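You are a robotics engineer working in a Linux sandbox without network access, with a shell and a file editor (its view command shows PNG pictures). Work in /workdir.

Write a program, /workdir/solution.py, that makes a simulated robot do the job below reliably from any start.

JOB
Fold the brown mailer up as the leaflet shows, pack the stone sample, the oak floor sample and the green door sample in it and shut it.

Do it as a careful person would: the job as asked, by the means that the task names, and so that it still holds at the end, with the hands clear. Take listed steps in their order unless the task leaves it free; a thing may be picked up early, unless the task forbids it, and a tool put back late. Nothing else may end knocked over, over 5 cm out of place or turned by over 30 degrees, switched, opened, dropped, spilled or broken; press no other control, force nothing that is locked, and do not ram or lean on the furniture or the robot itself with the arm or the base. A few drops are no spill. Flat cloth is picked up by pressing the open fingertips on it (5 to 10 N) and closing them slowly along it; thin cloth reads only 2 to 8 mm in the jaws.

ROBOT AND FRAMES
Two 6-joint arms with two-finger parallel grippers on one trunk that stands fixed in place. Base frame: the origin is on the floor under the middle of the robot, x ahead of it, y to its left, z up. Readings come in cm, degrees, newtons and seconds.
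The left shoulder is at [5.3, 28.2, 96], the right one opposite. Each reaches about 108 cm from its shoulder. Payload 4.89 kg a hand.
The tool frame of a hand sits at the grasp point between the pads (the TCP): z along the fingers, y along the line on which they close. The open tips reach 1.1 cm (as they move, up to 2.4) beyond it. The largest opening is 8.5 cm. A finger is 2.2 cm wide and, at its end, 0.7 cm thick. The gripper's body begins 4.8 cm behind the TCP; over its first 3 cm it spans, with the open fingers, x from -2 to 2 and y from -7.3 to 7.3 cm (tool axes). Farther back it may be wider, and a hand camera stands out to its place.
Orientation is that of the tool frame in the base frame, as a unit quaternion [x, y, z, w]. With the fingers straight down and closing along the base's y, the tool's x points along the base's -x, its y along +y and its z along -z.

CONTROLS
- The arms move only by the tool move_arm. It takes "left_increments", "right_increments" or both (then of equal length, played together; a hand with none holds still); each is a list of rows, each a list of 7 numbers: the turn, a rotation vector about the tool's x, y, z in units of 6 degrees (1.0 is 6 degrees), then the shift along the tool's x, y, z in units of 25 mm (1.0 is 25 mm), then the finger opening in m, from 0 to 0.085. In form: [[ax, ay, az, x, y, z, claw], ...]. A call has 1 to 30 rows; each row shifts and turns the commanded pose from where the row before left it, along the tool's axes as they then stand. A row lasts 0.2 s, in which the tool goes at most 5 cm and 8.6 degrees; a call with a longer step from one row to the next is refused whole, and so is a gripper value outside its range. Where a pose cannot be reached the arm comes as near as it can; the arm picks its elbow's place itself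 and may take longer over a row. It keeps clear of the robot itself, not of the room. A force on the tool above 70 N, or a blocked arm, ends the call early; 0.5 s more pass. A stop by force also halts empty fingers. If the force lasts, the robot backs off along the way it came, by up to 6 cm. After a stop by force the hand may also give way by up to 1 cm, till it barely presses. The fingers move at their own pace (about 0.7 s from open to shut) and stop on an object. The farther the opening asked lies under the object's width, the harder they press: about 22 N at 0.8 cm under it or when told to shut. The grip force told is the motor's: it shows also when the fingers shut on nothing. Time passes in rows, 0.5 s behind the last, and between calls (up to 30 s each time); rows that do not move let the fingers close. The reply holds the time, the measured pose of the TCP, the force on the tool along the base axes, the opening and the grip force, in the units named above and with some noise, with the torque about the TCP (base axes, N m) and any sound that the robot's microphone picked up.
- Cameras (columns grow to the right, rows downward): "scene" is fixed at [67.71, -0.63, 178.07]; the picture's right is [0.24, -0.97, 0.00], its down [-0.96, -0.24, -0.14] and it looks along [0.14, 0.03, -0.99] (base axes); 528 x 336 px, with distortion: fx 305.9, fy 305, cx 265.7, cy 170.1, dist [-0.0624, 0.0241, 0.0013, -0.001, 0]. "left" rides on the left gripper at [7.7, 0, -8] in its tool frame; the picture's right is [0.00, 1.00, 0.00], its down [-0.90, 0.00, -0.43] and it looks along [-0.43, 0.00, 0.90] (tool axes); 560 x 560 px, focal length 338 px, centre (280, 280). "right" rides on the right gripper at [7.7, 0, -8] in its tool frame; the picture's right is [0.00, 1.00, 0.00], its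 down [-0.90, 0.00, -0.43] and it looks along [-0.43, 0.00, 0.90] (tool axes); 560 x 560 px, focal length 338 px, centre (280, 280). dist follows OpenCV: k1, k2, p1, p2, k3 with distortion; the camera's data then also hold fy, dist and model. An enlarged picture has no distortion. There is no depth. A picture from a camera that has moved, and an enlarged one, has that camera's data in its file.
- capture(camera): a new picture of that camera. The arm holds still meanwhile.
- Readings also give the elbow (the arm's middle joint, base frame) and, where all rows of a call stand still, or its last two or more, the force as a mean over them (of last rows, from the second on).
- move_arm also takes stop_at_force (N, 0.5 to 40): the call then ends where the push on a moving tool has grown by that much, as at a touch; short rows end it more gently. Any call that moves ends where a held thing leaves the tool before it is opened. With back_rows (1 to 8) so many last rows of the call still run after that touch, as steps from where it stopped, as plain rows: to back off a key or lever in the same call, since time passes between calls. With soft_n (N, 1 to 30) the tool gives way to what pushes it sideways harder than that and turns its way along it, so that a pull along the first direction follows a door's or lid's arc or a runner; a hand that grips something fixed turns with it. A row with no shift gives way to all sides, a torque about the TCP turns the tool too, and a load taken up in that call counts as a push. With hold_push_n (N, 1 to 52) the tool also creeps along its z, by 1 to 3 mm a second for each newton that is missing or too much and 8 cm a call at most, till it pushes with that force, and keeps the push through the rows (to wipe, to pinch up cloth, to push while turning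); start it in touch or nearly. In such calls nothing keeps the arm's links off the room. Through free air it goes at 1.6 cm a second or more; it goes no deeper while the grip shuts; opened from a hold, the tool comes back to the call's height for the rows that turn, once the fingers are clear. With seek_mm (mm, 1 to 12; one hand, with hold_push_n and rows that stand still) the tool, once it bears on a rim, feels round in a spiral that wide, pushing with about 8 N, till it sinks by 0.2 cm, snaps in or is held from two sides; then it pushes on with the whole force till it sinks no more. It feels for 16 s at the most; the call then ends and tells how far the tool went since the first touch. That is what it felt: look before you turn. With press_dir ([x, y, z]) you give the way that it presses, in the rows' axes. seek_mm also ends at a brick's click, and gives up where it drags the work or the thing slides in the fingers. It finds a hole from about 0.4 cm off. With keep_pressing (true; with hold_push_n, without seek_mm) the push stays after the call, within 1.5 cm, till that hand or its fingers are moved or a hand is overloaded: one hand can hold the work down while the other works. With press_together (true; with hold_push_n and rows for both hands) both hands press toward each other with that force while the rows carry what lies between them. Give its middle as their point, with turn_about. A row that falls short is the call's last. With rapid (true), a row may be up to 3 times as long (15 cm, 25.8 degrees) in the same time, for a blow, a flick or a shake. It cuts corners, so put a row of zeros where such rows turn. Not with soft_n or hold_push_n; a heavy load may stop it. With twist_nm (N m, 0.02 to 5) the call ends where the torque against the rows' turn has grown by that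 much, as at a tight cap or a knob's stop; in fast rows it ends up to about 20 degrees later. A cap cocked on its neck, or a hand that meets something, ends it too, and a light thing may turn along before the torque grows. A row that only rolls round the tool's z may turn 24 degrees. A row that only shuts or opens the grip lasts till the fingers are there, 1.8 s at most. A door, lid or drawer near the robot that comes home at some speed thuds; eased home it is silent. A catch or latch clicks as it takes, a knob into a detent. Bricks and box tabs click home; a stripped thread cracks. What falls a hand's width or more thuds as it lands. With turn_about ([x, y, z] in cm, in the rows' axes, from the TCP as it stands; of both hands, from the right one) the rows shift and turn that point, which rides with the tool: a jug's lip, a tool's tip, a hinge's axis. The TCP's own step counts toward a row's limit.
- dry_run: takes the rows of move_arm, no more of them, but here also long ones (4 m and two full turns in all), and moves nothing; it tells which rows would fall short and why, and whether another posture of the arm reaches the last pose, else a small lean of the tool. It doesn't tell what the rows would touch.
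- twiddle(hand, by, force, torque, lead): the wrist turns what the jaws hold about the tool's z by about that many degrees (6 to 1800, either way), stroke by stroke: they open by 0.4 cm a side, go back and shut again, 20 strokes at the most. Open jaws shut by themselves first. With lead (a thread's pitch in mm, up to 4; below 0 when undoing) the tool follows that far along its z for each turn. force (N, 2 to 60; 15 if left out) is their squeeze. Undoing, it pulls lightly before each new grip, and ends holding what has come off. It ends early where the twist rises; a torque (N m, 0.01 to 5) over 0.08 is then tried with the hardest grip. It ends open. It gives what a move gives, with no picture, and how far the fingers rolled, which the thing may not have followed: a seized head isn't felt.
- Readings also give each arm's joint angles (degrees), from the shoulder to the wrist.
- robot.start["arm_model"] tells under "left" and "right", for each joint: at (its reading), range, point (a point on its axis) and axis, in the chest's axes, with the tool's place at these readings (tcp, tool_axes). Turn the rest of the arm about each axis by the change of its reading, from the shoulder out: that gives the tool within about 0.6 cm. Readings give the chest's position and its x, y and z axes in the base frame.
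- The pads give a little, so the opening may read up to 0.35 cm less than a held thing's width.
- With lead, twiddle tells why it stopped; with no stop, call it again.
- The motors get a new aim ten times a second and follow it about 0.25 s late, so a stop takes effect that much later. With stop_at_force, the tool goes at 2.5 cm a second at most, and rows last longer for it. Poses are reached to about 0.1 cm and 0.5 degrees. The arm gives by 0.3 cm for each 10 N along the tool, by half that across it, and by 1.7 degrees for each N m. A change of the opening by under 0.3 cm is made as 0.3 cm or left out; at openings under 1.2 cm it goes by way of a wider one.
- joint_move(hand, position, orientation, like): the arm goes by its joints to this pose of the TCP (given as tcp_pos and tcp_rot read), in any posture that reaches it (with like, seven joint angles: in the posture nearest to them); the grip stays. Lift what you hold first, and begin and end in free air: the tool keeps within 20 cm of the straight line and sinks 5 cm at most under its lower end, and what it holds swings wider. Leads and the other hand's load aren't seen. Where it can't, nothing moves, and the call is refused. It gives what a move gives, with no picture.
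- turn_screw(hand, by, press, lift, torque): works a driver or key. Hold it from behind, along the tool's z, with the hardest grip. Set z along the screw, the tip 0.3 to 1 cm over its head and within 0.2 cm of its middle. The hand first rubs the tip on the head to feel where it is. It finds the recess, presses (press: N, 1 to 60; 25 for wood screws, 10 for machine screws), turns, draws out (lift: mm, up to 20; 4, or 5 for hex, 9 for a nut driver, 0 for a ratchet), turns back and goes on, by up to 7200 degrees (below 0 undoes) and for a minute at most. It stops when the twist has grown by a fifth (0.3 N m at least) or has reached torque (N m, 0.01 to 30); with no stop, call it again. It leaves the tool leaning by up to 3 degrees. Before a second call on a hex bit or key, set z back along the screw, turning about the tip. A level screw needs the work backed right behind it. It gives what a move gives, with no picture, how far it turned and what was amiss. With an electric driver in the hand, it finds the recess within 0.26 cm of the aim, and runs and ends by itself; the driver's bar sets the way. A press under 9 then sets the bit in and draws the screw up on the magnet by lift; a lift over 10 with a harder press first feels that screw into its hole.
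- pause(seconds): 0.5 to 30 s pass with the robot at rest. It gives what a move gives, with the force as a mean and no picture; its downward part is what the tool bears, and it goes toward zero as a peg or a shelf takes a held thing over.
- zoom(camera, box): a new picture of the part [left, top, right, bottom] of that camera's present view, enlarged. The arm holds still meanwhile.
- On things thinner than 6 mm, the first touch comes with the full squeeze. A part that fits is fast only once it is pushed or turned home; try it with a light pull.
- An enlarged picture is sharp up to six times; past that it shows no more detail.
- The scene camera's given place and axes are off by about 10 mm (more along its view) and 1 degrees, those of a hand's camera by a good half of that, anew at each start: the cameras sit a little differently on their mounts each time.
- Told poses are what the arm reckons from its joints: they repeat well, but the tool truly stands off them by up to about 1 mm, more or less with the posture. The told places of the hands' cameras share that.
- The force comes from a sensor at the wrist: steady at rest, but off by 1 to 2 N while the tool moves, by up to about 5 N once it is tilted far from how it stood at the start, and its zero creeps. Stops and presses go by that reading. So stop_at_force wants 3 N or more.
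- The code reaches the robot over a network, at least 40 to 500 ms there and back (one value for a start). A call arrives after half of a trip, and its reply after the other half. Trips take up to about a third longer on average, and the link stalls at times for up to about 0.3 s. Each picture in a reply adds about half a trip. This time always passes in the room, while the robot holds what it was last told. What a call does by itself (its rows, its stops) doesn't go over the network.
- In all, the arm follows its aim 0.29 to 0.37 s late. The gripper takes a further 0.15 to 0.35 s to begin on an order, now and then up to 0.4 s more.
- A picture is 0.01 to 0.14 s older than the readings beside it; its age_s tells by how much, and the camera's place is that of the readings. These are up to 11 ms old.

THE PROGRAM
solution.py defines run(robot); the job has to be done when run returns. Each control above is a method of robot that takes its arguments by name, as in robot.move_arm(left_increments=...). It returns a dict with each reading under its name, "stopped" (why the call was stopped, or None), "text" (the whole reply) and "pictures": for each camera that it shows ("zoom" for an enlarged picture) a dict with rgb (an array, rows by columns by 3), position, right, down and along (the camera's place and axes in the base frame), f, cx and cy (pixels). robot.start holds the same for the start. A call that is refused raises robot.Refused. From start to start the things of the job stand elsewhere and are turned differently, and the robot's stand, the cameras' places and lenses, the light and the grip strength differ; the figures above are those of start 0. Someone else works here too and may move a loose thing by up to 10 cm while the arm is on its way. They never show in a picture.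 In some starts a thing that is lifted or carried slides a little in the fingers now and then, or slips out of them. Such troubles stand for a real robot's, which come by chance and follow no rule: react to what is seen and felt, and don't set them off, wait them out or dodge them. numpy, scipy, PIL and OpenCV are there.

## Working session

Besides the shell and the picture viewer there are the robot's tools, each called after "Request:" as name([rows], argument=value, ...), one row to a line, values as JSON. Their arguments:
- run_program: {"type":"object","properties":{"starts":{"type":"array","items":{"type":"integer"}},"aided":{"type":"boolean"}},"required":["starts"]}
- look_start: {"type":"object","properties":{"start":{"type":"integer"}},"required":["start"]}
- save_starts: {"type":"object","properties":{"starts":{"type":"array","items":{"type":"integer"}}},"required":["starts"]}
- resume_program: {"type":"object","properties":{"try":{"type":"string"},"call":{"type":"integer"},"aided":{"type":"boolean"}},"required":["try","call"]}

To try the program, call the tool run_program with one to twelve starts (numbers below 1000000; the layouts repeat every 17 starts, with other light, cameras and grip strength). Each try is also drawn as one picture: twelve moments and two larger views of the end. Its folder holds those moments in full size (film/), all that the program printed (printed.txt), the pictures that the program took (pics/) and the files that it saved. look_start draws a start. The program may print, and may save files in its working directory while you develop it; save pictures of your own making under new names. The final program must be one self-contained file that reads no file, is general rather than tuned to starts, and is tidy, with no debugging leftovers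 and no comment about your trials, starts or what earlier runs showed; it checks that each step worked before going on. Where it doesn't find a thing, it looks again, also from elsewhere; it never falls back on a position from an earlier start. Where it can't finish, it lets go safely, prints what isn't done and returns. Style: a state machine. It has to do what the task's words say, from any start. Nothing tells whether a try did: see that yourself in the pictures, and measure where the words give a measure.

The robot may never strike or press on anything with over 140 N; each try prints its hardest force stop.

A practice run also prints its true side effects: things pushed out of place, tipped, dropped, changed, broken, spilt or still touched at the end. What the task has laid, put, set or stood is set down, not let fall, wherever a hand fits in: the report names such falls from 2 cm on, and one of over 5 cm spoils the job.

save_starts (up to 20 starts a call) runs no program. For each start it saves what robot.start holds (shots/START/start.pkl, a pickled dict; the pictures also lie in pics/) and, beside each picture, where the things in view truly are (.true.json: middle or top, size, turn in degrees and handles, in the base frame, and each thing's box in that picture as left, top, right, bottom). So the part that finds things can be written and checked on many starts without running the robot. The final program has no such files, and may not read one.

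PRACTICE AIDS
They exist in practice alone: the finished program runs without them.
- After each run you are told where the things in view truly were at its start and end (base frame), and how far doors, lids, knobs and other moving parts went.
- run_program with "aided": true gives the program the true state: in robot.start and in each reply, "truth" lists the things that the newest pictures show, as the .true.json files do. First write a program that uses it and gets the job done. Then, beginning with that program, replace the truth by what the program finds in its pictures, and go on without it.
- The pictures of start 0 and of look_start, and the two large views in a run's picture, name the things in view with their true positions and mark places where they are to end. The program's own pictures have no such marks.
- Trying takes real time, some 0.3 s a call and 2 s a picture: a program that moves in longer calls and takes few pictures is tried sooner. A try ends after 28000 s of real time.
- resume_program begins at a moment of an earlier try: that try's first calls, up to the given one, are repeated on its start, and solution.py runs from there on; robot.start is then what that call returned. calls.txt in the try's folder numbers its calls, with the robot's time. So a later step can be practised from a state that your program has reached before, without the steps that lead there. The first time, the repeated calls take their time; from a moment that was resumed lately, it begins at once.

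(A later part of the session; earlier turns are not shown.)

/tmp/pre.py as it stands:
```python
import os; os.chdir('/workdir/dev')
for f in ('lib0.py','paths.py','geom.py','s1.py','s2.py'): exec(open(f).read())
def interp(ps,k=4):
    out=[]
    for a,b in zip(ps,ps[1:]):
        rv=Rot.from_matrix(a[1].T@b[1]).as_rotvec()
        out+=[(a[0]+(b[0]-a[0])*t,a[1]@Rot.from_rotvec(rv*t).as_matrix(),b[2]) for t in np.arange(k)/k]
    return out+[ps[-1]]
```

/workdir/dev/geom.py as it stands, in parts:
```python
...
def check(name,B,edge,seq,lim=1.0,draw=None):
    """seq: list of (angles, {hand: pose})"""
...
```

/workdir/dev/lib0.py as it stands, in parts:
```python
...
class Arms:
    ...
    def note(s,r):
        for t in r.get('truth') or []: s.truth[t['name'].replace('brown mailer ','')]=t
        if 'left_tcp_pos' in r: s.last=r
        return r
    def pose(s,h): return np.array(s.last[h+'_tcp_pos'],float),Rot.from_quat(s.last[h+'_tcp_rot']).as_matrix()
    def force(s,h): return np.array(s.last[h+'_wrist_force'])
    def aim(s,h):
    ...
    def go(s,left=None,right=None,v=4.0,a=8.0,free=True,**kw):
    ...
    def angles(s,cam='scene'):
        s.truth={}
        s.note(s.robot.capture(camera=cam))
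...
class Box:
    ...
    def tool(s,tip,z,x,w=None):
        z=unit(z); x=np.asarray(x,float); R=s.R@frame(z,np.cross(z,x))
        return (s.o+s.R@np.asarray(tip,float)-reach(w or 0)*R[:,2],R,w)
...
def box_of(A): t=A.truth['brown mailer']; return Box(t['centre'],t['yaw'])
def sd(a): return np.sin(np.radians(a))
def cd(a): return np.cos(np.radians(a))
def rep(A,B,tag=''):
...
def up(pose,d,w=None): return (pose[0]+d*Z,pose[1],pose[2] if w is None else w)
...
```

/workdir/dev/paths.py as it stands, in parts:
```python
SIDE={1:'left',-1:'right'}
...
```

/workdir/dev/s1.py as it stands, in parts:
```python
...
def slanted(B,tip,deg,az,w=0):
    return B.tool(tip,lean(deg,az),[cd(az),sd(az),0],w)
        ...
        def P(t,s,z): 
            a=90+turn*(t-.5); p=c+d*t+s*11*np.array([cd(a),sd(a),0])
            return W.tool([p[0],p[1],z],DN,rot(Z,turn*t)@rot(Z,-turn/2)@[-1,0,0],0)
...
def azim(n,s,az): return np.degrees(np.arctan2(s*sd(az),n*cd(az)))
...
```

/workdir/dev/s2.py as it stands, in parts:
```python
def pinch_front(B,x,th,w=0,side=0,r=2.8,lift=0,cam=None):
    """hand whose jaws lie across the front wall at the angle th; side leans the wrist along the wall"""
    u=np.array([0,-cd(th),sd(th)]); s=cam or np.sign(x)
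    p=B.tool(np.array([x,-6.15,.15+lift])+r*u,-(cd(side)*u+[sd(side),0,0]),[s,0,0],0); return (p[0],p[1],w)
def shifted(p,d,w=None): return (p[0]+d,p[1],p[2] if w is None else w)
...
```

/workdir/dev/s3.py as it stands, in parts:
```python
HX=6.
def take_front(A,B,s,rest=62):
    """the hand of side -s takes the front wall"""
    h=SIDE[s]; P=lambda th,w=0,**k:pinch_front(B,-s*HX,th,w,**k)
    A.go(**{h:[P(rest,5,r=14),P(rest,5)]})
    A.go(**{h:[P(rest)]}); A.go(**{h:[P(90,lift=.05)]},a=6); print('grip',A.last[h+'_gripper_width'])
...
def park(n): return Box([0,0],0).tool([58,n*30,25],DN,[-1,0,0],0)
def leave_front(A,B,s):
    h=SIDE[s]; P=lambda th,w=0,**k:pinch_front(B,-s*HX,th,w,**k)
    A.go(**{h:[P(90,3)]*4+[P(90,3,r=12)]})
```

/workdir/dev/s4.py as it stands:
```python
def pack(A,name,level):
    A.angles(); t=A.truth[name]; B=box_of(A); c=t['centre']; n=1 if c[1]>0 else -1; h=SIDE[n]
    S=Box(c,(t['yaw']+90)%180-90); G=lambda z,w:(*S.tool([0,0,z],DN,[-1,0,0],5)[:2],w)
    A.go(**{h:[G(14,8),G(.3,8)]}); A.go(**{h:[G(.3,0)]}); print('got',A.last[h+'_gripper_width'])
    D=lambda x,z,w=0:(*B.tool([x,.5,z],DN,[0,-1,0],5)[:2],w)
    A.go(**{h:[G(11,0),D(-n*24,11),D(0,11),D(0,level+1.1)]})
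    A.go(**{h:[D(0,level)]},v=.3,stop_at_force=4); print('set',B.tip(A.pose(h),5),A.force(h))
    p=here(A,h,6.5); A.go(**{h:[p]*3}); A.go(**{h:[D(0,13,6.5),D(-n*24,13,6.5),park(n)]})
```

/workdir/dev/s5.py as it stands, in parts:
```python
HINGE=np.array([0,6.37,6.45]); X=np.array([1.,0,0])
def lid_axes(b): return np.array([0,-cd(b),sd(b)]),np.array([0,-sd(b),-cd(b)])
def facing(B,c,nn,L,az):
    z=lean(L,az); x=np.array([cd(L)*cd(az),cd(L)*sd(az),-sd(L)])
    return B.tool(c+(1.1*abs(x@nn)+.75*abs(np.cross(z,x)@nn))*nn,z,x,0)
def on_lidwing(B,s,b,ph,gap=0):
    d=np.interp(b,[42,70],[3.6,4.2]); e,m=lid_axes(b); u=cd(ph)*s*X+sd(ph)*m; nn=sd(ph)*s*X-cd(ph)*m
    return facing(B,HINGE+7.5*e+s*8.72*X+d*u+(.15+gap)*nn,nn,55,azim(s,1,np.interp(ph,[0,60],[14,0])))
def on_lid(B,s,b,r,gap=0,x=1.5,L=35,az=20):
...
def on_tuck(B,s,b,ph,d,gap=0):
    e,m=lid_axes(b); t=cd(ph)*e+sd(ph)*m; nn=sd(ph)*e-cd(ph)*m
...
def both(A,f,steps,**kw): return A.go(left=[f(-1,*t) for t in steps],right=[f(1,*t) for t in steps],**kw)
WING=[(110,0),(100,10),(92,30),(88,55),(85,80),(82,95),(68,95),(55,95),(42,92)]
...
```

```bash
cd /workdir
cd dev; python3 - <<'E'
s=open('s5.py').read()
i=s.index('def on_lidwing'); j=s.index('def on_lid(')
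s=s[:i]+'''def on_lidwing(B,s,b,ph,gap=0):
    e,m=lid_axes(b); u=cd(ph)*s*X+sd(ph)*m; nn=sd(ph)*s*X-cd(ph)*m
    return facing(B,HINGE+5.9*e+s*8.72*X+4.1*u+(.15+gap)*nn,nn,np.interp(ph,[0,90,170],[52,36,26]),azim(s,1,np.interp(ph,[0,60,120,170],[16,-5,-40,-70])))
def pinch_tuck(B,s,b,ph,w=0,d=2.4,side=15):
    e,m=lid_axes(b); t=cd(ph)*e+sd(ph)*m
    p=B.tool(HINGE+11.97*e+d*t+s*4.5*X,-(cd(side)*t+s*sd(side)*X),s*X,0); return (p[0],p[1],w)
'''+s[j:]
i=s.index('def both')
s=s[:i]+'''WING=[(110,0),(107,20),(106,45),(107,70),(109,95),(112,120),(116,145),(120,172)]
TUCK=[(112,60,4.3),(104,78,4.3),(90,92,4.3),(72,95,4.3),(55,97,4.3),(42,100,4.3)]
TUCK2=[(36,104,4.2),(30,104,3.8),(24,104,3.3),(18,102,2.3)]
def wing(A,B,s):
    h=SIDE[-s]; W=lambda *t:on_lidwing(B,s,*t)
    A.go(**{h:[slanted(B,[s*21,0,16],35,azim(s,1,-10)),shifted(W(110,0,2.5),B.R@[s*5,0,2]),W(110,0,2.5)]})
    A.go(**{h:[W(*t) for t in WING[:4]]},v=1.5); rep(A,B,70)
    A.go(**{h:[W(*t) for t in WING[4:]]},v=1.5); A.note(A.robot.pause(seconds=1.5)); rep(A,B,172)
    A.go(**{h:[W(112,140),W(110,110),W(110,85,1),slanted(B,[s*16,-2,20],30,azim(s,1,-10))]},v=3); rep(A,B,'off')
def tuck(A,B,s):
    h=SIDE[-s]; P=lambda *t,**k:pinch_tuck(B,s,*t,**k)
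    A.go(**{h:[shifted(P(108,25,8,10),B.R@[s*8,-6,0]),P(108,25,8,10),P(108,25,8)]})
    A.go(**{h:[P(108,25)]}); print(A.last[h+'_gripper_width'])
    A.go(**{h:[P(b,p) for b,p in ((110,45),(114,70),(118,90),(122,110))]},a=7); A.note(A.robot.pause(seconds=1.5)); rep(A,B,'tuck')
    A.go(**{h:[P(116,85),P(112,62)]+[P(112,62,4)]*4+[P(112,62,4,9)]}); rep(A,B,'off')
def close(A,B,s):
    h,o=SIDE[-s],SIDE[s]
    A.go(**{h:[on_tuck(B,s,112,55,8,4),on_tuck(B,s,112,55,4.3,3)]})
    for t in TUCK: A.go(**{h:[on_tuck(B,s,*t)]},v=1.5); rep(A,B,t[:2])
    A.go(**{o:[slanted(B,[-s*16,4,18],30,azim(-s,1,10)),on_lid(B,-s,42,5,4),on_lid(B,-s,42,5)]})
    for b,ph,d in TUCK2:
        A.go(**{o:[on_lid(B,-s,b,5)],h:[on_tuck(B,s,b,ph,d)]},v=1); rep(A,B,(b,ph))
    p=on_tuck(B,s,18,102,2.3,2.5)
    A.go(**{h:[p,up(p,6),on_lid(B,s,18,10.5,1,az=-10)]}); rep(A,B,'let')
    for b in (10,3,0,-2):
        r=A.go(**{o:[on_lid(B,-s,b,5,.5)],h:[on_lid(B,s,b,10.5,az=-10)]},v=.7); rep(A,B,b)
    A.go(**{o:[on_lid(B,-s,0,5,8)],h:[on_lid(B,s,0,10.5,8,az=-10)]}); rep(A,B,'up')
    A.go(left=[park(1)],right=[park(-1)])
    for k in range(2): A.note(A.robot.pause(seconds=10)); A.angles()
'''
open('s5.py','w').write(s)
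s=open('lib0.py').read()
s=s.replace("""        if 'left_tcp_pos' in r: s.last=r
""","""        if 'left_tcp_pos' in r:
            s.last=r; x={k:v for k,v in r.items() if v and not any(t in k for t in ('left_','right_','chest','truth','text','pictures','clock','allow','stopped','arm_model'))}
            if x: print('EXTRA',str(x)[:200])
""")
open('lib0.py','w').write(s)
E
cat > e4.py <<'E'
def run(robot):
    global SHOW; SHOW=['right']
    A=Arms(robot); A.angles('scene'); B=box_of(A)
    take_front(A,B,-1,88); wing(A,B,-1); leave_front(A,B,-1); A.go(right=[slanted(B,[21,-6,18],20,-10)])
    take_front(A,B,1,88); wing(A,B,1); tuck(A,B,1); leave_front(A,B,1); A.go(left=[park(1)]); A.angles()
    close(A,B,1)
HIDE=('ear','outer','inner','top','front')
E
./mk.sh lib0.py paths.py s1.py s2.py s3.py s4.py s5.py e4.py
cat > /tmp/c2.py <<'E'
exec(open('/tmp/pre.py').read()); exec(open('s3.py').read());exec(open('s5.py').read())
a={'back':88,'front':90}
for s in (1,-1): a.update({f'{k}{s}':90 for k in ('fear','bear','outer','top','inner')})
for c,e in (([67,4],57),([73.5,0],67)):
  B=Box(c,-90); hold=pinch_front(B,-HX,90)
  check('wing',B,e,[({**a,'lid':92-b,'wing1':p},{'right':on_lidwing(B,1,b,p),'left':hold}) for b,p in WING],lim=1.5)
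  a2={**a,'wing1':95,'wing-1':95}
  check('pre',B,e,[({**a2,'lid':92-b,'tuck':p*(p>25)},{'right':pinch_tuck(B,1,b,p,w,d),'left':hold}) for b,p,w,d in ((108,25,8,10),(108,25,8,2.4),(110,45,0,2.4),(114,70,0,2.4),(122,110,0,2.4),(112,62,4,9))],lim=2.5)
  check('tuck',B,e,[({**a2,'lid':92-b,'tuck':p},{'right':on_tuck(B,1,b,p,d)}) for b,p,d in TUCK],lim=1.5)
E
python3 /tmp/c2.py | cut -c1-420 | sed "s/'l.pad-front': ([^)]*), //; s/'l.link-front': ([^)]*),* *//"
```

```text
wing {'r.pad-wing1': (-0.01, 0), 'r.link-wing1': (0.24, 0), 'l.link-top-1': (1.11, 0), 'l.link-inner-1': (1.11, 0), 'r.pad-lid': (0.5, 7)}
     left elbow>=100 J4 135..135 J5 90..90 J6 -72..-72
     right elbow>=69 J4 98..159 J5 41..91 J6 -115..1
pre {'l.pad-fear-1': (2.25, 0), 'l.pad-top-1': (1.91, 5), 'l.pad-inner-1': (1.9, 5), 'l.link-fear-1': (1.55, 0), 'l.link-outer-1': (1.76, 0), 'l.link-top-1': (1.11, 0), 'l.link-inner-1': (1.11, 0), 'r.pad-tuck': (-0.15, 2), 'r.link-tuck': (0.24, 4), 'r.pad-lid': (1.58, 4), 'r.pad-wing1': (1.58, 4), 'r.link-wing1': (0.59, 4), 'L.wrist-R.body': (2.25, 5)}
     left elbow>=100 J4 135..135 J5 90..90 J6 -72..-72
     right elbow>=61 J4 108..228 J5 78..98 J6 -85..-73
tuck {'r.pad-tuck': (-0.01, 1), 'r.link-tuck': (1.12, 5), 'r.link-lid': (1.12, 5)}
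     right elbow>=70 J4 123..156 J5 63..68 J6 -62..-46
wing {'r.pad-wing1': (-0.01, 0), 'r.link-wing1': (0.24, 0), 'l.link-top-1': (1.11, 0), 'l.link-inner-1': (1.11, 0), 'r.pad-lid': (0.5, 7)}
     left elbow>=85 J4 127..127 J5 90..90 J6 -70..-70
     right elbow>=51 J4 87..153 J5 42..89 J6 -119..-3
pre {'l.pad-fear-1': (2.25, 0), 'l.pad-top-1': (1.91, 5), 'l.pad-inner-1': (1.9, 5), 'l.link-fear-1': (1.55, 0), 'l.link-outer-1': (1.76, 0), 'l.link-top-1': (1.11, 0), 'l.link-inner-1': (1.11, 0), 'r.pad-tuck': (-0.15, 2), 'r.link-tuck': (0.24, 4), 'r.pad-lid': (1.58, 4), 'r.pad-wing1': (1.58, 4), 'r.link-wing1': (0.59, 4), 'L.wrist-R.body': (2.16, 5)}
     left elbow>=85 J4 127..127 J5 90..90 J6 -70..-70
     right elbow>=49 J4 102..224 J5 77..92 J6 -86..-77
tuck {'r.pad-tuck': (-0.01, 1), 'r.link-tuck': (1.12, 5), 'r.link-lid': (1.12, 5)}
     right elbow>=59 J4 116..150 J5 62..66 J6 -66..-51
```

```bash
cd /workdir; wc -l dev/*.py; cat dev/lib0.py dev/paths.py
```

```text
   24 dev/e1.py
   34 dev/e2.py
   23 dev/e3.py
    7 dev/e4.py
  103 dev/geom.py
  116 dev/lib0.py
   27 dev/paths.py
   58 dev/s1.py
   22 dev/s2.py
   47 dev/s3.py
    8 dev/s4.py
   45 dev/s5.py
   11 dev/tile.py
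  525 total
import numpy as np, json, time
from scipy.spatial.transform import Rotation as Rot
np.set_printoptions(precision=2, suppress=True, linewidth=200)
H=('left','right')
def unit(v):
    v=np.asarray(v,float); return v/np.linalg.norm(v)
def frame(z,y):
    z=unit(z); y=np.asarray(y,float); y=unit(y-z*(y@z)); return np.column_stack([np.cross(y,z),y,z])
def rot(axis,deg): return Rot.from_rotvec(unit(axis)*np.radians(deg)).as_matrix()
class Arms:
    def __init__(s,robot):
        s.robot=robot; s.last=robot.start; s.truth={}
        s.cmd={h:s.pose(h) for h in H}; s.w={h:min(8.5,s.last[h+'_gripper_width']) for h in H}
        s.note(robot.start)
    def note(s,r):
        for t in r.get('truth') or []: s.truth[t['name'].replace('brown mailer ','')]=t
        if 'left_tcp_pos' in r:
            s.last=r; x={k:v for k,v in r.items() if v and not any(t in k for t in ('left_','right_','chest','truth','text','pictures','clock','allow','stopped','arm_model'))}
            if x: print('EXTRA',str(x)[:200])
        return r
    def pose(s,h): return np.array(s.last[h+'_tcp_pos'],float),Rot.from_quat(s.last[h+'_tcp_rot']).as_matrix()
    def force(s,h): return np.array(s.last[h+'_wrist_force'])
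    def aim(s,h):
        p,R=s.pose(h); return p-R@([.015,.015,.03]*(R.T@s.force(h))),R
    def rows(s,a,b):
        (p,R,_),(q,Q,w)=a,b
        return list(np.degrees(Rot.from_matrix(R.T@Q).as_rotvec())/6)+list(R.T@(q-p)/2.5)+[w/100]
    def go(s,left=None,right=None,v=4.0,a=8.0,free=True,**kw):
        W={h:w for h,w in zip(H,(left,right)) if w}
        for h in W:
            if free and np.linalg.norm(s.force(h))<3.5: s.cmd[h]=s.pose(h)
        n=len(list(W.values())[0]); path={h:[(*s.cmd[h],s.w[h])] for h in W}
        for i in range(n):
            k=1
            for h in W:
                p,R,_=path[h][-1]; q,Q,w=W[h][i]
                k=max(k,int(np.ceil(np.linalg.norm(q-p)/v-1e-6)),int(np.ceil(np.degrees(Rot.from_matrix(R.T@Q).magnitude())/a-1e-6)))
            for h in W:
                p,R,w0=path[h][-1]; q,Q,w=W[h][i]; w=w0 if w is None else w
                rv=Rot.from_matrix(R.T@Q).as_rotvec()
                for j in range(1,k+1): path[h].append((p+(q-p)*j/k,R@Rot.from_rotvec(rv*j/k).as_matrix(),w))
        N=len(path[list(W)[0]])-1
        for i in range(0,N,30):
            args={h+'_increments':[[float(x) for x in s.rows(path[h][j],path[h][j+1])] for j in range(i,min(N,i+30))] for h in W}
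            r=s.note(s.robot.move_arm(**args,**kw))
            for h in W:
                p,R,w=path[h][min(N,i+30)]; s.cmd[h]=(p,R); s.w[h]=w
            if r['stopped'] or 'hold_push_n' in kw:
                for h in W: s.cmd[h]=s.aim(h)
            if r['stopped']:
                print('STOP',r['stopped'][:70]); break
            for h in W:
                e=np.linalg.norm(s.pose(h)[0]-s.cmd[h][0])
                if e>(1.5 if free else 3.5)+np.linalg.norm(s.force(h))/20 and 'hold_push_n' not in kw: short(s,r)
        return r
    def show(s,tag=''):
        print(tag,'t%.0f'%s.last['clock'],*[f"{h[0]} p{s.pose(h)[0]} e{s.pose(h)[0]-s.cmd[h][0]} F{s.force(h)} w{s.last[h+'_gripper_width']}" for h in H])
    def angles(s,cam='scene'):
        s.truth={}
        s.note(s.robot.capture(camera=cam))
        print('   ',brief(s),[(t['centre'],t['yaw']) for n,t in s.truth.items() if n=='brown mailer'])
HIDE=(); TIP=2.3; SHOW=['right']
Z=np.array([0,0,1.])
def reach(w): return np.sqrt(5.75**2-(w/2-.57)**2)-3.41
class Box:
    def __init__(s,c,yaw):
        s.o=np.array([c[0],c[1],74.0]); s.R=rot(Z,yaw)
    def tool(s,tip,z,x,w=None):
        z=unit(z); x=np.asarray(x,float); R=s.R@frame(z,np.cross(z,x))
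        return (s.o+s.R@np.asarray(tip,float)-reach(w or 0)*R[:,2],R,w)
    def tip(s,pose,w=0): return s.R.T@(pose[0]+reach(w)*pose[1][:,2]-s.o)
    def vec(s,v): return s.R.T@v
def box_of(A): t=A.truth['brown mailer']; return Box(t['centre'],t['yaw'])
def sd(a): return np.sin(np.radians(a))
def cd(a): return np.cos(np.radians(a))
def rep(A,B,tag=''):
    print(tag,*[f"{h[0]}{B.tip(A.pose(h))} F{B.vec(A.force(h)).round(1)}" for h in SHOW],brief(A),B.R.T[:2,:2]@(np.array(A.truth['brown mailer']['centre'][:2])-B.o[:2]))
def brief(A):
    sh=lambda n:''.join(w[0].upper() if w in H else w[:2] for w in n.split())
    return ' '.join(f"{sh(n)}={t['now']:.0f}" for n,t in sorted(A.truth.items()) if abs(t.get('now',0))>2.5 and not any(k in n for k in HIDE))
def rodr(a,t):
    K=np.array([[0,-a[2],a[1]],[a[2],0,-a[0]],[-a[1],a[0],0]]); return np.eye(3)+np.sin(t)*K+(1-np.cos(t))*K@K
class Chain:
    J=[0,1,3,4,5,6]
    def __init__(s,start,h):
        m=start['arm_model'][h]; c=np.array(start['chest position'])
        s.q0=np.array(m['at'])[s.J]; s.lim=np.array(m['range'])[s.J]
        s.pt=np.array(m['point'])[s.J]+c; s.ax=np.array([unit(a) for a in np.array(m['axis'])[s.J]])
        s.p0=np.array(m['tcp'])+c; s.R0=Rot.from_matrix(np.array(m['tool_axes']).T).as_matrix()
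    def fk(s,q):
        R=np.eye(3); t=np.zeros(3); P=[]; Ax=[]
        for i in range(6):
            P.append(R@s.pt[i]+t); Ax.append(R@s.ax[i])
            Q=rodr(s.ax[i],np.radians(q[i]-s.q0[i])); t=R@(s.pt[i]-Q@s.pt[i])+t; R=R@Q
        return R@s.p0+t,R@s.R0,np.array(P),np.array(Ax)
    def ik(s,p,R,q,n=40):
        q=np.array(q,float)
        for _ in range(n):
            pp,RR,P,Ax=s.fk(q)
            e=np.r_[p-pp,20*Rot.from_matrix(R@RR.T).as_rotvec()]
            if np.abs(e).max()<.01: break
            Jm=np.vstack([np.cross(Ax,pp-P).T,20*Ax.T])
            d=np.degrees(np.linalg.solve(Jm.T@Jm+.5*np.eye(6),Jm.T@e))
            q=np.clip(q+d*min(1,20/np.abs(d).max()),s.lim[:,0],s.lim[:,1])
        return q,np.abs(e).max()

def press(A,h,pose,N=30,d=None,rows=3):
    pose=(*A.cmd[h],None); A.go(**{h:[pose]*rows},free=False,hold_push_n=N,keep_pressing=True,press_dir=(pose[1].T@(-Z if d is None else d)).tolist())
def up(pose,d,w=None): return (pose[0]+d*Z,pose[1],pose[2] if w is None else w)
def here(A,h,w=None): return (*A.pose(h),w)

def back_off(A,h,d):
    A.go(**{h:[(A.cmd[h][0]+d,A.cmd[h][1],None)]},free=False); A.cmd[h]=A.pose(h)

def short(A,r):
    A.show('SHORT'); print({k:v for k,v in r.items() if 'joint' in k or not any(t in k for t in ('left_','right_','chest','truth','text','pictures','clock'))}); raise SystemExit
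SIDE={1:'left',-1:'right'}
def lean(deg,az):
    """Tool direction for a tool whose wrist leans by deg toward the azimuth az."""
    return np.array([-sd(deg)*cd(az),-sd(deg)*sd(az),-cd(deg)])
def mirror(s,tip,z,x,w=0):
    m=np.array([s,1,1.]); return np.asarray(tip)*m,np.asarray(z)*m,np.asarray(x)*m,w
def back_path(th):
    pitch=np.interp(th,[40,90,140],[5,25,42])
    z=np.array([0,-cd(pitch),-sd(pitch)]); x=np.array([0,sd(pitch),-cd(pitch)])
    u=np.array([0,cd(th),sd(th)]); n=np.array([0,sd(th),-cd(th)])
    c=np.array([4,6.15,.15])+5.2*u+.15*n
    k=np.clip((n@x)/.15,-1,1)
    return c+1.1*k*x,z,x,0
def front_path(th,x0):
    u=np.array([0,-cd(th),sd(th)]); n=np.array([0,-sd(th),-cd(th)])
    if th<=90: return [x0,-6.15-1.25-6.25*cd(th),np.interp(th,[30,60,90],[.8,2.5,4.2])],[0,0,-1],[0,-1,0],0
    return np.array([x0,-7.25,.15])+4.6*u+.15*n,[0,0,-1],[0,-1,0],0
def back_ear_path(ph,wall=85):
    u=np.array([cd(ph),-sd(ph),0]); n=np.array([sd(ph),cd(ph),0])
    az=np.interp(ph,[0,60,120,170],[35,10,-35,-70]); L=np.interp(ph,[0,60,170],[35,25,20])
    z=lean(L,az); x=np.array([cd(az),sd(az),0])
    R=frame(z,np.cross(z,x))
    c=np.array([9.5,6.15+1.8*cd(wall),1.8])+4.2*u+n*(.15+1.1*abs(R[:,0]@n)+.75*abs(R[:,1]@n))
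    return c,z,x,0
def front_ear_path(ph,w,wall=82):
    d=np.array([-sd(ph/2),cd(ph/2),0]); r=min(4.2,w/2*np.tan(np.radians(min(ph,170)/2))) if w>3 else 4.2
    return np.array([9.5,-6.15-3.5*cd(wall),3])+d*(r-1.4),[0,0,-1],d*-1,w
```

```bash
cd /workdir; cat dev/s1.py dev/s2.py dev/s3.py dev/s4.py dev/s5.py dev/e4.py
```

```text
DN=np.array([0,0,-1.])
def wrap(a): return (a+180)%360-180
def yaw_of(B): return np.degrees(np.arctan2(B.R[1,0],B.R[0,0]))
def slanted(B,tip,deg,az,w=0):
    return B.tool(tip,lean(deg,az),[cd(az),sd(az),0],w)
def slide_to(A,goal,yaw,N=18):
    W=Box([0,0],0)
    for _ in range(6):
        B=box_of(A); c=B.o+B.R@[0,6,0]; turn=wrap(yaw-yaw_of(B)); d=np.r_[goal,74]-c
        print('slide',d,turn)
        if abs(turn)<4 and abs(d[0])<.5 and abs(d[1])<2: return
        turn=np.clip(turn*1.25+2*np.sign(turn),-60,60); d=d*1.05
        def P(t,s,z): 
            a=90+turn*(t-.5); p=c+d*t+s*11*np.array([cd(a),sd(a),0])
            return W.tool([p[0],p[1],z],DN,rot(Z,turn*t)@rot(Z,-turn/2)@[-1,0,0],0)
        A.go(left=[P(0,1,6),P(0,1,.7)],right=[P(0,-1,6),P(0,-1,.7)])
        A.go(left=[P(0,1,.7)]*3,right=[P(0,-1,.7)]*3,hold_push_n=N,keep_pressing=True)
        ts=np.linspace(0,1,7)[1:]
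        A.go(left=[P(t,1,.7) for t in ts],right=[P(t,-1,.7) for t in ts],v=1.2,free=False,hold_push_n=N)
        A.go(left=[P(1,1,7)],right=[P(1,-1,7)],free=False)

def touching(B,c,normal,deg,az,cam=None):
    z=lean(deg,az); x=np.array([cd(deg)*cd(az),cd(deg)*sd(az),-sd(deg)]) if cam is None else unit(cam-z*(cam@z)); y=np.cross(z,x)
    k=lambda a:np.clip(a@normal/.15,-1,1)
    return B.tool(np.asarray(c)+1.1*k(x)*x+.75*k(y)*y,z,x,0)
def azim(n,s,az): return np.degrees(np.arctan2(s*sd(az),n*cd(az)))
def on_wall(B,n,s,th,gap=0,x=None,r=None,L=None,az=None):
    u=np.array([0,s*cd(th),sd(th)]); nn=np.array([0,s*sd(th),-cd(th)])
    x=x or np.interp(th,[60,110],[7.9,2.5 if s>0 else 5.5]); L=L or np.interp(th,[50,100,136],[68,55,42]); r=r or np.interp(th,[90,130],[4.5,5.2])
    return touching(B,np.array([n*x,s*6.15,.15])+r*u+(.15+gap)*nn,nn,L,azim(n,s,az or 62))
def on_wing(B,n,th,gap=0): return on_wall(B,n,1,th,gap,11.7,13.3,60,55)
def wall_hold(B,n,s,z):
    return slanted(B,[n*1,-4.5,z+.65],36,-90) if s>0 else slanted(B,[-n*2.5,3.2,z+.4],22,-90)
def hook_way(B,n,s):
    if s>0:
        p=on_wing(B,n,0,.8); q=slanted(B,[n*15,24.5,-2],40,azim(n,1,65))
        return [up(q,7),q,p],[on_wing(B,n,t) for t in range(0,136,15)]
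    p=on_wall(B,n,s,0,.8); q=(p[0]+B.R@[n*1.5,-4.5,0],p[1],0)
    return [up(q,8),q,p],[on_wall(B,n,s,t) for t in range(0,46,15)]
def wall(A,n,s):
    B=box_of(A); hp,hh=SIDE[-n*s],SIDE[n*s]
    under,lift=hook_way(B,n,s)
    A.go(**{hh:[wall_hold(B,n,s,12),wall_hold(B,n,s,.7)],hp:[up(under[0],1),under[0]]})
    press(A,hh,None,35)
    A.go(**{hp:under[1:]},v=3); rep(A,B,'under')
    A.go(**{hp:lift},v=2); rep(A,B,'lift')
    if s>0:
        A.note(A.robot.pause(seconds=1.5))
        A.go(**{hp:[on_wing(B,n,t) for t in (110,85,60)]+[on_wing(B,n,42)]},v=3); rep(A,B,'off')
        A.go(**{hp:[on_wall(B,n,s,45,r=9,L=62),on_wall(B,n,s,55)]},v=2); rep(A,B,'again')
    for ths in ((60,75,90),(105,120,132)):
        A.go(**{hp:[on_wall(B,n,s,t) for t in ths]},v=1.5); rep(A,B,ths[-1])
    for k in range(2):
        press(A,hp,None,SET,-B.R@[0,s*sd(138),-cd(138)],8); rep(A,B,'set')
    A.go(**{hp:[on_wall(B,n,s,t,g) for t,g in ((120,0),(90,0),(80,3))]},v=2,free=False); rep(A,B,'off')
    A.go(**{hp:[slanted(B,[n*5,s*21,10],25,azim(n,s,75))]})
    back_off(A,hh,9*Z)
SET=25
def pinch_front(B,x,th,w=0,side=0,r=2.8,lift=0,cam=None):
    """hand whose jaws lie across the front wall at the angle th; side leans the wrist along the wall"""
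    u=np.array([0,-cd(th),sd(th)]); s=cam or np.sign(x)
    p=B.tool(np.array([x,-6.15,.15+lift])+r*u,-(cd(side)*u+[sd(side),0,0]),[s,0,0],0); return (p[0],p[1],w)
def shifted(p,d,w=None): return (p[0]+d,p[1],p[2] if w is None else w)
def front_way(B,n):
    P=lambda th,w=0,**k:pinch_front(B,n*7.9,th,w,n*22,**k)
    p=shifted(P(12,4),-.9*Z); q=shifted(p,-5.5*p[1][:,2]); return P,[up(q,9),q,p]
def front(A,n,goal):
    B=box_of(A); h=SIDE[n]; o=SIDE[-n]; P,way=front_way(B,n)
    A.go(**{o:[Box([0,0],0).tool([58,-n*34,25],DN,[-1,0,0],0)],h:[slanted(B,[n*6,-16,12],45,azim(n,-1,75),4)]})
    A.go(**{h:way}); rep(A,B,'at')
    A.go(**{h:[P(12,lift=.1)]}); A.note(A.robot.pause(seconds=.6)); rep(A,B,'grip'); print(A.last[h+'_gripper_width'],A.last[h+'_finger_force'])
    for ths in ((25,40,55),(70,90)):
        A.go(**{h:[P(t,lift=.2) for t in ths]},a=6); rep(A,B,ths[-1]); print(A.last[h+'_gripper_width'],A.last[h+'_finger_force'])
    turn=wrap(-90-yaw_of(B))
    A.go(**{h:[pinch_front(Box(B.o[:2]+(np.array(goal)-B.o[:2])*t,yaw_of(B)+turn*t),n*7.9,90,0,n*22,lift=.2) for t in np.linspace(0,1,10)[1:]]},v=2,a=6)
    B=Box(goal,-90); rep(A,B,'F'); P,_=front_way(B,n)
    A.go(**{h:[P(110,lift=.2)]*8}); rep(A,B,110)
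    A.go(**{h:[P(90,lift=.1),P(62,lift=.1)]+[P(62,4)]*4+[P(62,4,r=9)]}); rep(A,B,'off')
    A.go(**{h:[Box([0,0],0).tool([58,n*30,25],DN,[-1,0,0],0)]})
    A.angles()
HX=6.
def take_front(A,B,s,rest=62):
    """the hand of side -s takes the front wall"""
    h=SIDE[s]; P=lambda th,w=0,**k:pinch_front(B,-s*HX,th,w,**k)
    A.go(**{h:[P(rest,5,r=14),P(rest,5)]})
    A.go(**{h:[P(rest)]}); A.go(**{h:[P(90,lift=.05)]},a=6); print('grip',A.last[h+'_gripper_width'])
def ear_pose(B,s,f,ph,gap=0,wall=None,r=4.2):
    """finger on the outer face of the ear at side s, end f (+1 back), folded by ph"""
    wall=wall or (85 if f>0 else 90); z=2.3 if f>0 else 2.6
    u=np.array([s*cd(ph),-f*sd(ph),0]); nn=np.array([s*sd(ph),f*cd(ph),0])
    c=np.array([s*9.5,f*(6.15+z*cd(wall)),z])+r*u+(.15+gap)*nn
    if f<0: return touching(B,c,nn,10,azim(s,1,0),np.array([0,-1.,0]))
    return touching(B,c,nn,np.interp(ph,[-40,0,60,170],[44,38,30,24]),azim(s,1,np.interp(ph,[-60,0,60,120,170],[12,5,-15,-45,-70])))
def ear_way(B,s,f):
    a0=-50 if f>0 else 0; p=ear_pose(B,s,f,a0,2.2)
    out=[ear_pose(B,s,f,a) for a in (140,110)]+[ear_pose(B,s,f,90,1)]
    return [shifted(p,-8*p[1][:,2]),p],[ear_pose(B,s,f,a) for a in range(a0,176,25)],out+[shifted(out[-1],-10*out[-1][1][:,2])]
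def ear(A,B,s,f):
    h=SIDE[-s]; way,fold,out=ear_way(B,s,f)
    A.go(**{h:way}); A.go(**{h:fold},v=1.5); A.note(A.robot.pause(seconds=2)); rep(A,B,'ear'); A.go(**{h:out},v=3); rep(A,B,'out')
def jaw(B,s,x,z,L,w,y=0):
    """hand with its jaws along the box's x whose inner finger has the back of its tip at x, z"""
    d=w/2+.75
    return B.tool([s*(x+d*cd(L)),y,z-d*sd(L)],lean(L,azim(s,1,0)),[0,-1,0],w)
def flap_pose(B,s,th,w=0): return jaw(B,s,9.82+11*cd(th)+.15*sd(th),.15+11*sd(th)-.15*cd(th),np.interp(th,[30,80],[40,0]),w)
def roll_pose(B,s,ps): return jaw(B,s,9.82-.67*sd(ps/2)-4.2*sd(ps)+.15*cd(ps),6.46+.67*cd(ps/2)+4.2*cd(ps)+.15*sd(ps),0,5)
def rolled(B,s,deg):
    p=pinch_front(B,-s*HX,90,lift=.05); Q=rot(B.R[:,1],-s*deg); c=B.o+B.R@[-s*9.82,0,0]
    return (c+Q@(p[0]-c),Q@p[1],0)
def side(A,B,s):
    h,o=SIDE[-s],SIDE[s]; out=jaw(B,s,26,3.5,40,0)
    A.go(**{h:[up(out,12),out],o:[rolled(B,s,0),rolled(B,s,12)]}); rep(A,B,'tilt')
    A.go(**{h:[flap_pose(B,s,22)]},v=2); rep(A,B,'under')
    A.go(**{h:[flap_pose(B,s,t) for t in (35,50,60)],o:[rolled(B,s,t) for t in (6,0,0)]},v=2)
    A.go(**{h:[flap_pose(B,s,60,5)]*2+[flap_pose(B,s,t,5) for t in (70,80,90)]},v=2); rep(A,B,'up')
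    for ps in ((15,30,45),(60,75,90)):
        A.go(**{h:[roll_pose(B,s,t) for t in ps]},v=1); rep(A,B,ps[-1])
    A.go(**{h:[jaw(B,s,5,3.2,0,5)]},v=1); rep(A,B,'down')
    for w,x in ((3.5,8.5),(2,9.2),(0,9.48)):
        r=A.go(**{h:[B.tool([s*x,0,2.6],DN,[0,-1,0],w)]*3},v=1); rep(A,B,w); print(A.last[h+'_gripper_width'],A.last[h+'_finger_force'],extra(r))
    A.go(**{h:[B.tool([s*9.48,0,2.6],DN,[0,-1,0],4)]*4}); rep(A,B,'open')
    A.go(**{h:[B.tool([s*9.48,0,12],DN,[0,-1,0],4)]}); A.angles(h)
def extra(r): return {k:v for k,v in r.items() if v and not any(t in k for t in ('left_','right_','chest','truth','text','pictures','clock'))}
def park(n): return Box([0,0],0).tool([58,n*30,25],DN,[-1,0,0],0)
def leave_front(A,B,s):
    h=SIDE[s]; P=lambda th,w=0,**k:pinch_front(B,-s*HX,th,w,**k)
    A.go(**{h:[P(90,3)]*4+[P(90,3,r=12)]})
def pack(A,name,level):
    A.angles(); t=A.truth[name]; B=box_of(A); c=t['centre']; n=1 if c[1]>0 else -1; h=SIDE[n]
    S=Box(c,(t['yaw']+90)%180-90); G=lambda z,w:(*S.tool([0,0,z],DN,[-1,0,0],5)[:2],w)
    A.go(**{h:[G(14,8),G(.3,8)]}); A.go(**{h:[G(.3,0)]}); print('got',A.last[h+'_gripper_width'])
    D=lambda x,z,w=0:(*B.tool([x,.5,z],DN,[0,-1,0],5)[:2],w)
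    A.go(**{h:[G(11,0),D(-n*24,11),D(0,11),D(0,level+1.1)]})
    A.go(**{h:[D(0,level)]},v=.3,stop_at_force=4); print('set',B.tip(A.pose(h),5),A.force(h))
    p=here(A,h,6.5); A.go(**{h:[p]*3}); A.go(**{h:[D(0,13,6.5),D(-n*24,13,6.5),park(n)]})
HINGE=np.array([0,6.37,6.45]); X=np.array([1.,0,0])
def lid_axes(b): return np.array([0,-cd(b),sd(b)]),np.array([0,-sd(b),-cd(b)])
def facing(B,c,nn,L,az):
    z=lean(L,az); x=np.array([cd(L)*cd(az),cd(L)*sd(az),-sd(L)])
    return B.tool(c+(1.1*abs(x@nn)+.75*abs(np.cross(z,x)@nn))*nn,z,x,0)
def on_lidwing(B,s,b,ph,gap=0):
    e,m=lid_axes(b); u=cd(ph)*s*X+sd(ph)*m; nn=sd(ph)*s*X-cd(ph)*m
    return facing(B,HINGE+5.9*e+s*8.72*X+4.1*u+(.15+gap)*nn,nn,np.interp(ph,[0,90,170],[52,36,26]),azim(s,1,np.interp(ph,[0,60,120,170],[16,-5,-40,-70])))
def pinch_tuck(B,s,b,ph,w=0,d=2.4,side=15):
    e,m=lid_axes(b); t=cd(ph)*e+sd(ph)*m
    p=B.tool(HINGE+11.97*e+d*t+s*4.5*X,-(cd(side)*t+s*sd(side)*X),s*X,0); return (p[0],p[1],w)
def on_lid(B,s,b,r,gap=0,x=1.5,L=35,az=20):
    e,m=lid_axes(b); return facing(B,HINGE+r*e+s*x*X-(.15+gap)*m,-m,L,azim(s,1,az))
def on_tuck(B,s,b,ph,d,gap=0):
    e,m=lid_axes(b); t=cd(ph)*e+sd(ph)*m; nn=sd(ph)*e-cd(ph)*m
    return facing(B,HINGE+11.97*e+d*t+s*1.5*X+(.15+gap)*nn,nn,30,azim(s,1,np.interp(ph,[20,104],[0,-22])))
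WING=[(110,0),(107,20),(106,45),(107,70),(109,95),(112,120),(116,145),(120,172)]
TUCK=[(112,60,4.3),(104,78,4.3),(90,92,4.3),(72,95,4.3),(55,97,4.3),(42,100,4.3)]
TUCK2=[(36,104,4.2),(30,104,3.8),(24,104,3.3),(18,102,2.3)]
def wing(A,B,s):
    h=SIDE[-s]; W=lambda *t:on_lidwing(B,s,*t)
    A.go(**{h:[slanted(B,[s*21,0,16],35,azim(s,1,-10)),shifted(W(110,0,2.5),B.R@[s*5,0,2]),W(110,0,2.5)]})
    A.go(**{h:[W(*t) for t in WING[:4]]},v=1.5); rep(A,B,70)
    A.go(**{h:[W(*t) for t in WING[4:]]},v=1.5); A.note(A.robot.pause(seconds=1.5)); rep(A,B,172)
    A.go(**{h:[W(112,140),W(110,110),W(110,85,1),slanted(B,[s*16,-2,20],30,azim(s,1,-10))]},v=3); rep(A,B,'off')
def tuck(A,B,s):
    h=SIDE[-s]; P=lambda *t,**k:pinch_tuck(B,s,*t,**k)
    A.go(**{h:[shifted(P(108,25,8,10),B.R@[s*8,-6,0]),P(108,25,8,10),P(108,25,8)]})
    A.go(**{h:[P(108,25)]}); print(A.last[h+'_gripper_width'])
    A.go(**{h:[P(b,p) for b,p in ((110,45),(114,70),(118,90),(122,110))]},a=7); A.note(A.robot.pause(seconds=1.5)); rep(A,B,'tuck')
    A.go(**{h:[P(116,85),P(112,62)]+[P(112,62,4)]*4+[P(112,62,4,9)]}); rep(A,B,'off')
def close(A,B,s):
    h,o=SIDE[-s],SIDE[s]
    A.go(**{h:[on_tuck(B,s,112,55,8,4),on_tuck(B,s,112,55,4.3,3)]})
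    for t in TUCK: A.go(**{h:[on_tuck(B,s,*t)]},v=1.5); rep(A,B,t[:2])
    A.go(**{o:[slanted(B,[-s*16,4,18],30,azim(-s,1,10)),on_lid(B,-s,42,5,4),on_lid(B,-s,42,5)]})
    for b,ph,d in TUCK2:
        A.go(**{o:[on_lid(B,-s,b,5)],h:[on_tuck(B,s,b,ph,d)]},v=1); rep(A,B,(b,ph))
    p=on_tuck(B,s,18,102,2.3,2.5)
    A.go(**{h:[p,up(p,6),on_lid(B,s,18,10.5,1,az=-10)]}); rep(A,B,'let')
    for b in (10,3,0,-2):
        r=A.go(**{o:[on_lid(B,-s,b,5,.5)],h:[on_lid(B,s,b,10.5,az=-10)]},v=.7); rep(A,B,b)
    A.go(**{o:[on_lid(B,-s,0,5,8)],h:[on_lid(B,s,0,10.5,8,az=-10)]}); rep(A,B,'up')
    A.go(left=[park(1)],right=[park(-1)])
    for k in range(2): A.note(A.robot.pause(seconds=10)); A.angles()
def run(robot):
    global SHOW; SHOW=['right']
    A=Arms(robot); A.angles('scene'); B=box_of(A)
    take_front(A,B,-1,88); wing(A,B,-1); leave_front(A,B,-1); A.go(right=[slanted(B,[21,-6,18],20,-10)])
    take_front(A,B,1,88); wing(A,B,1); tuck(A,B,1); leave_front(A,B,1); A.go(left=[park(1)]); A.angles()
    close(A,B,1)
HIDE=('ear','outer','inner','top','front')
```

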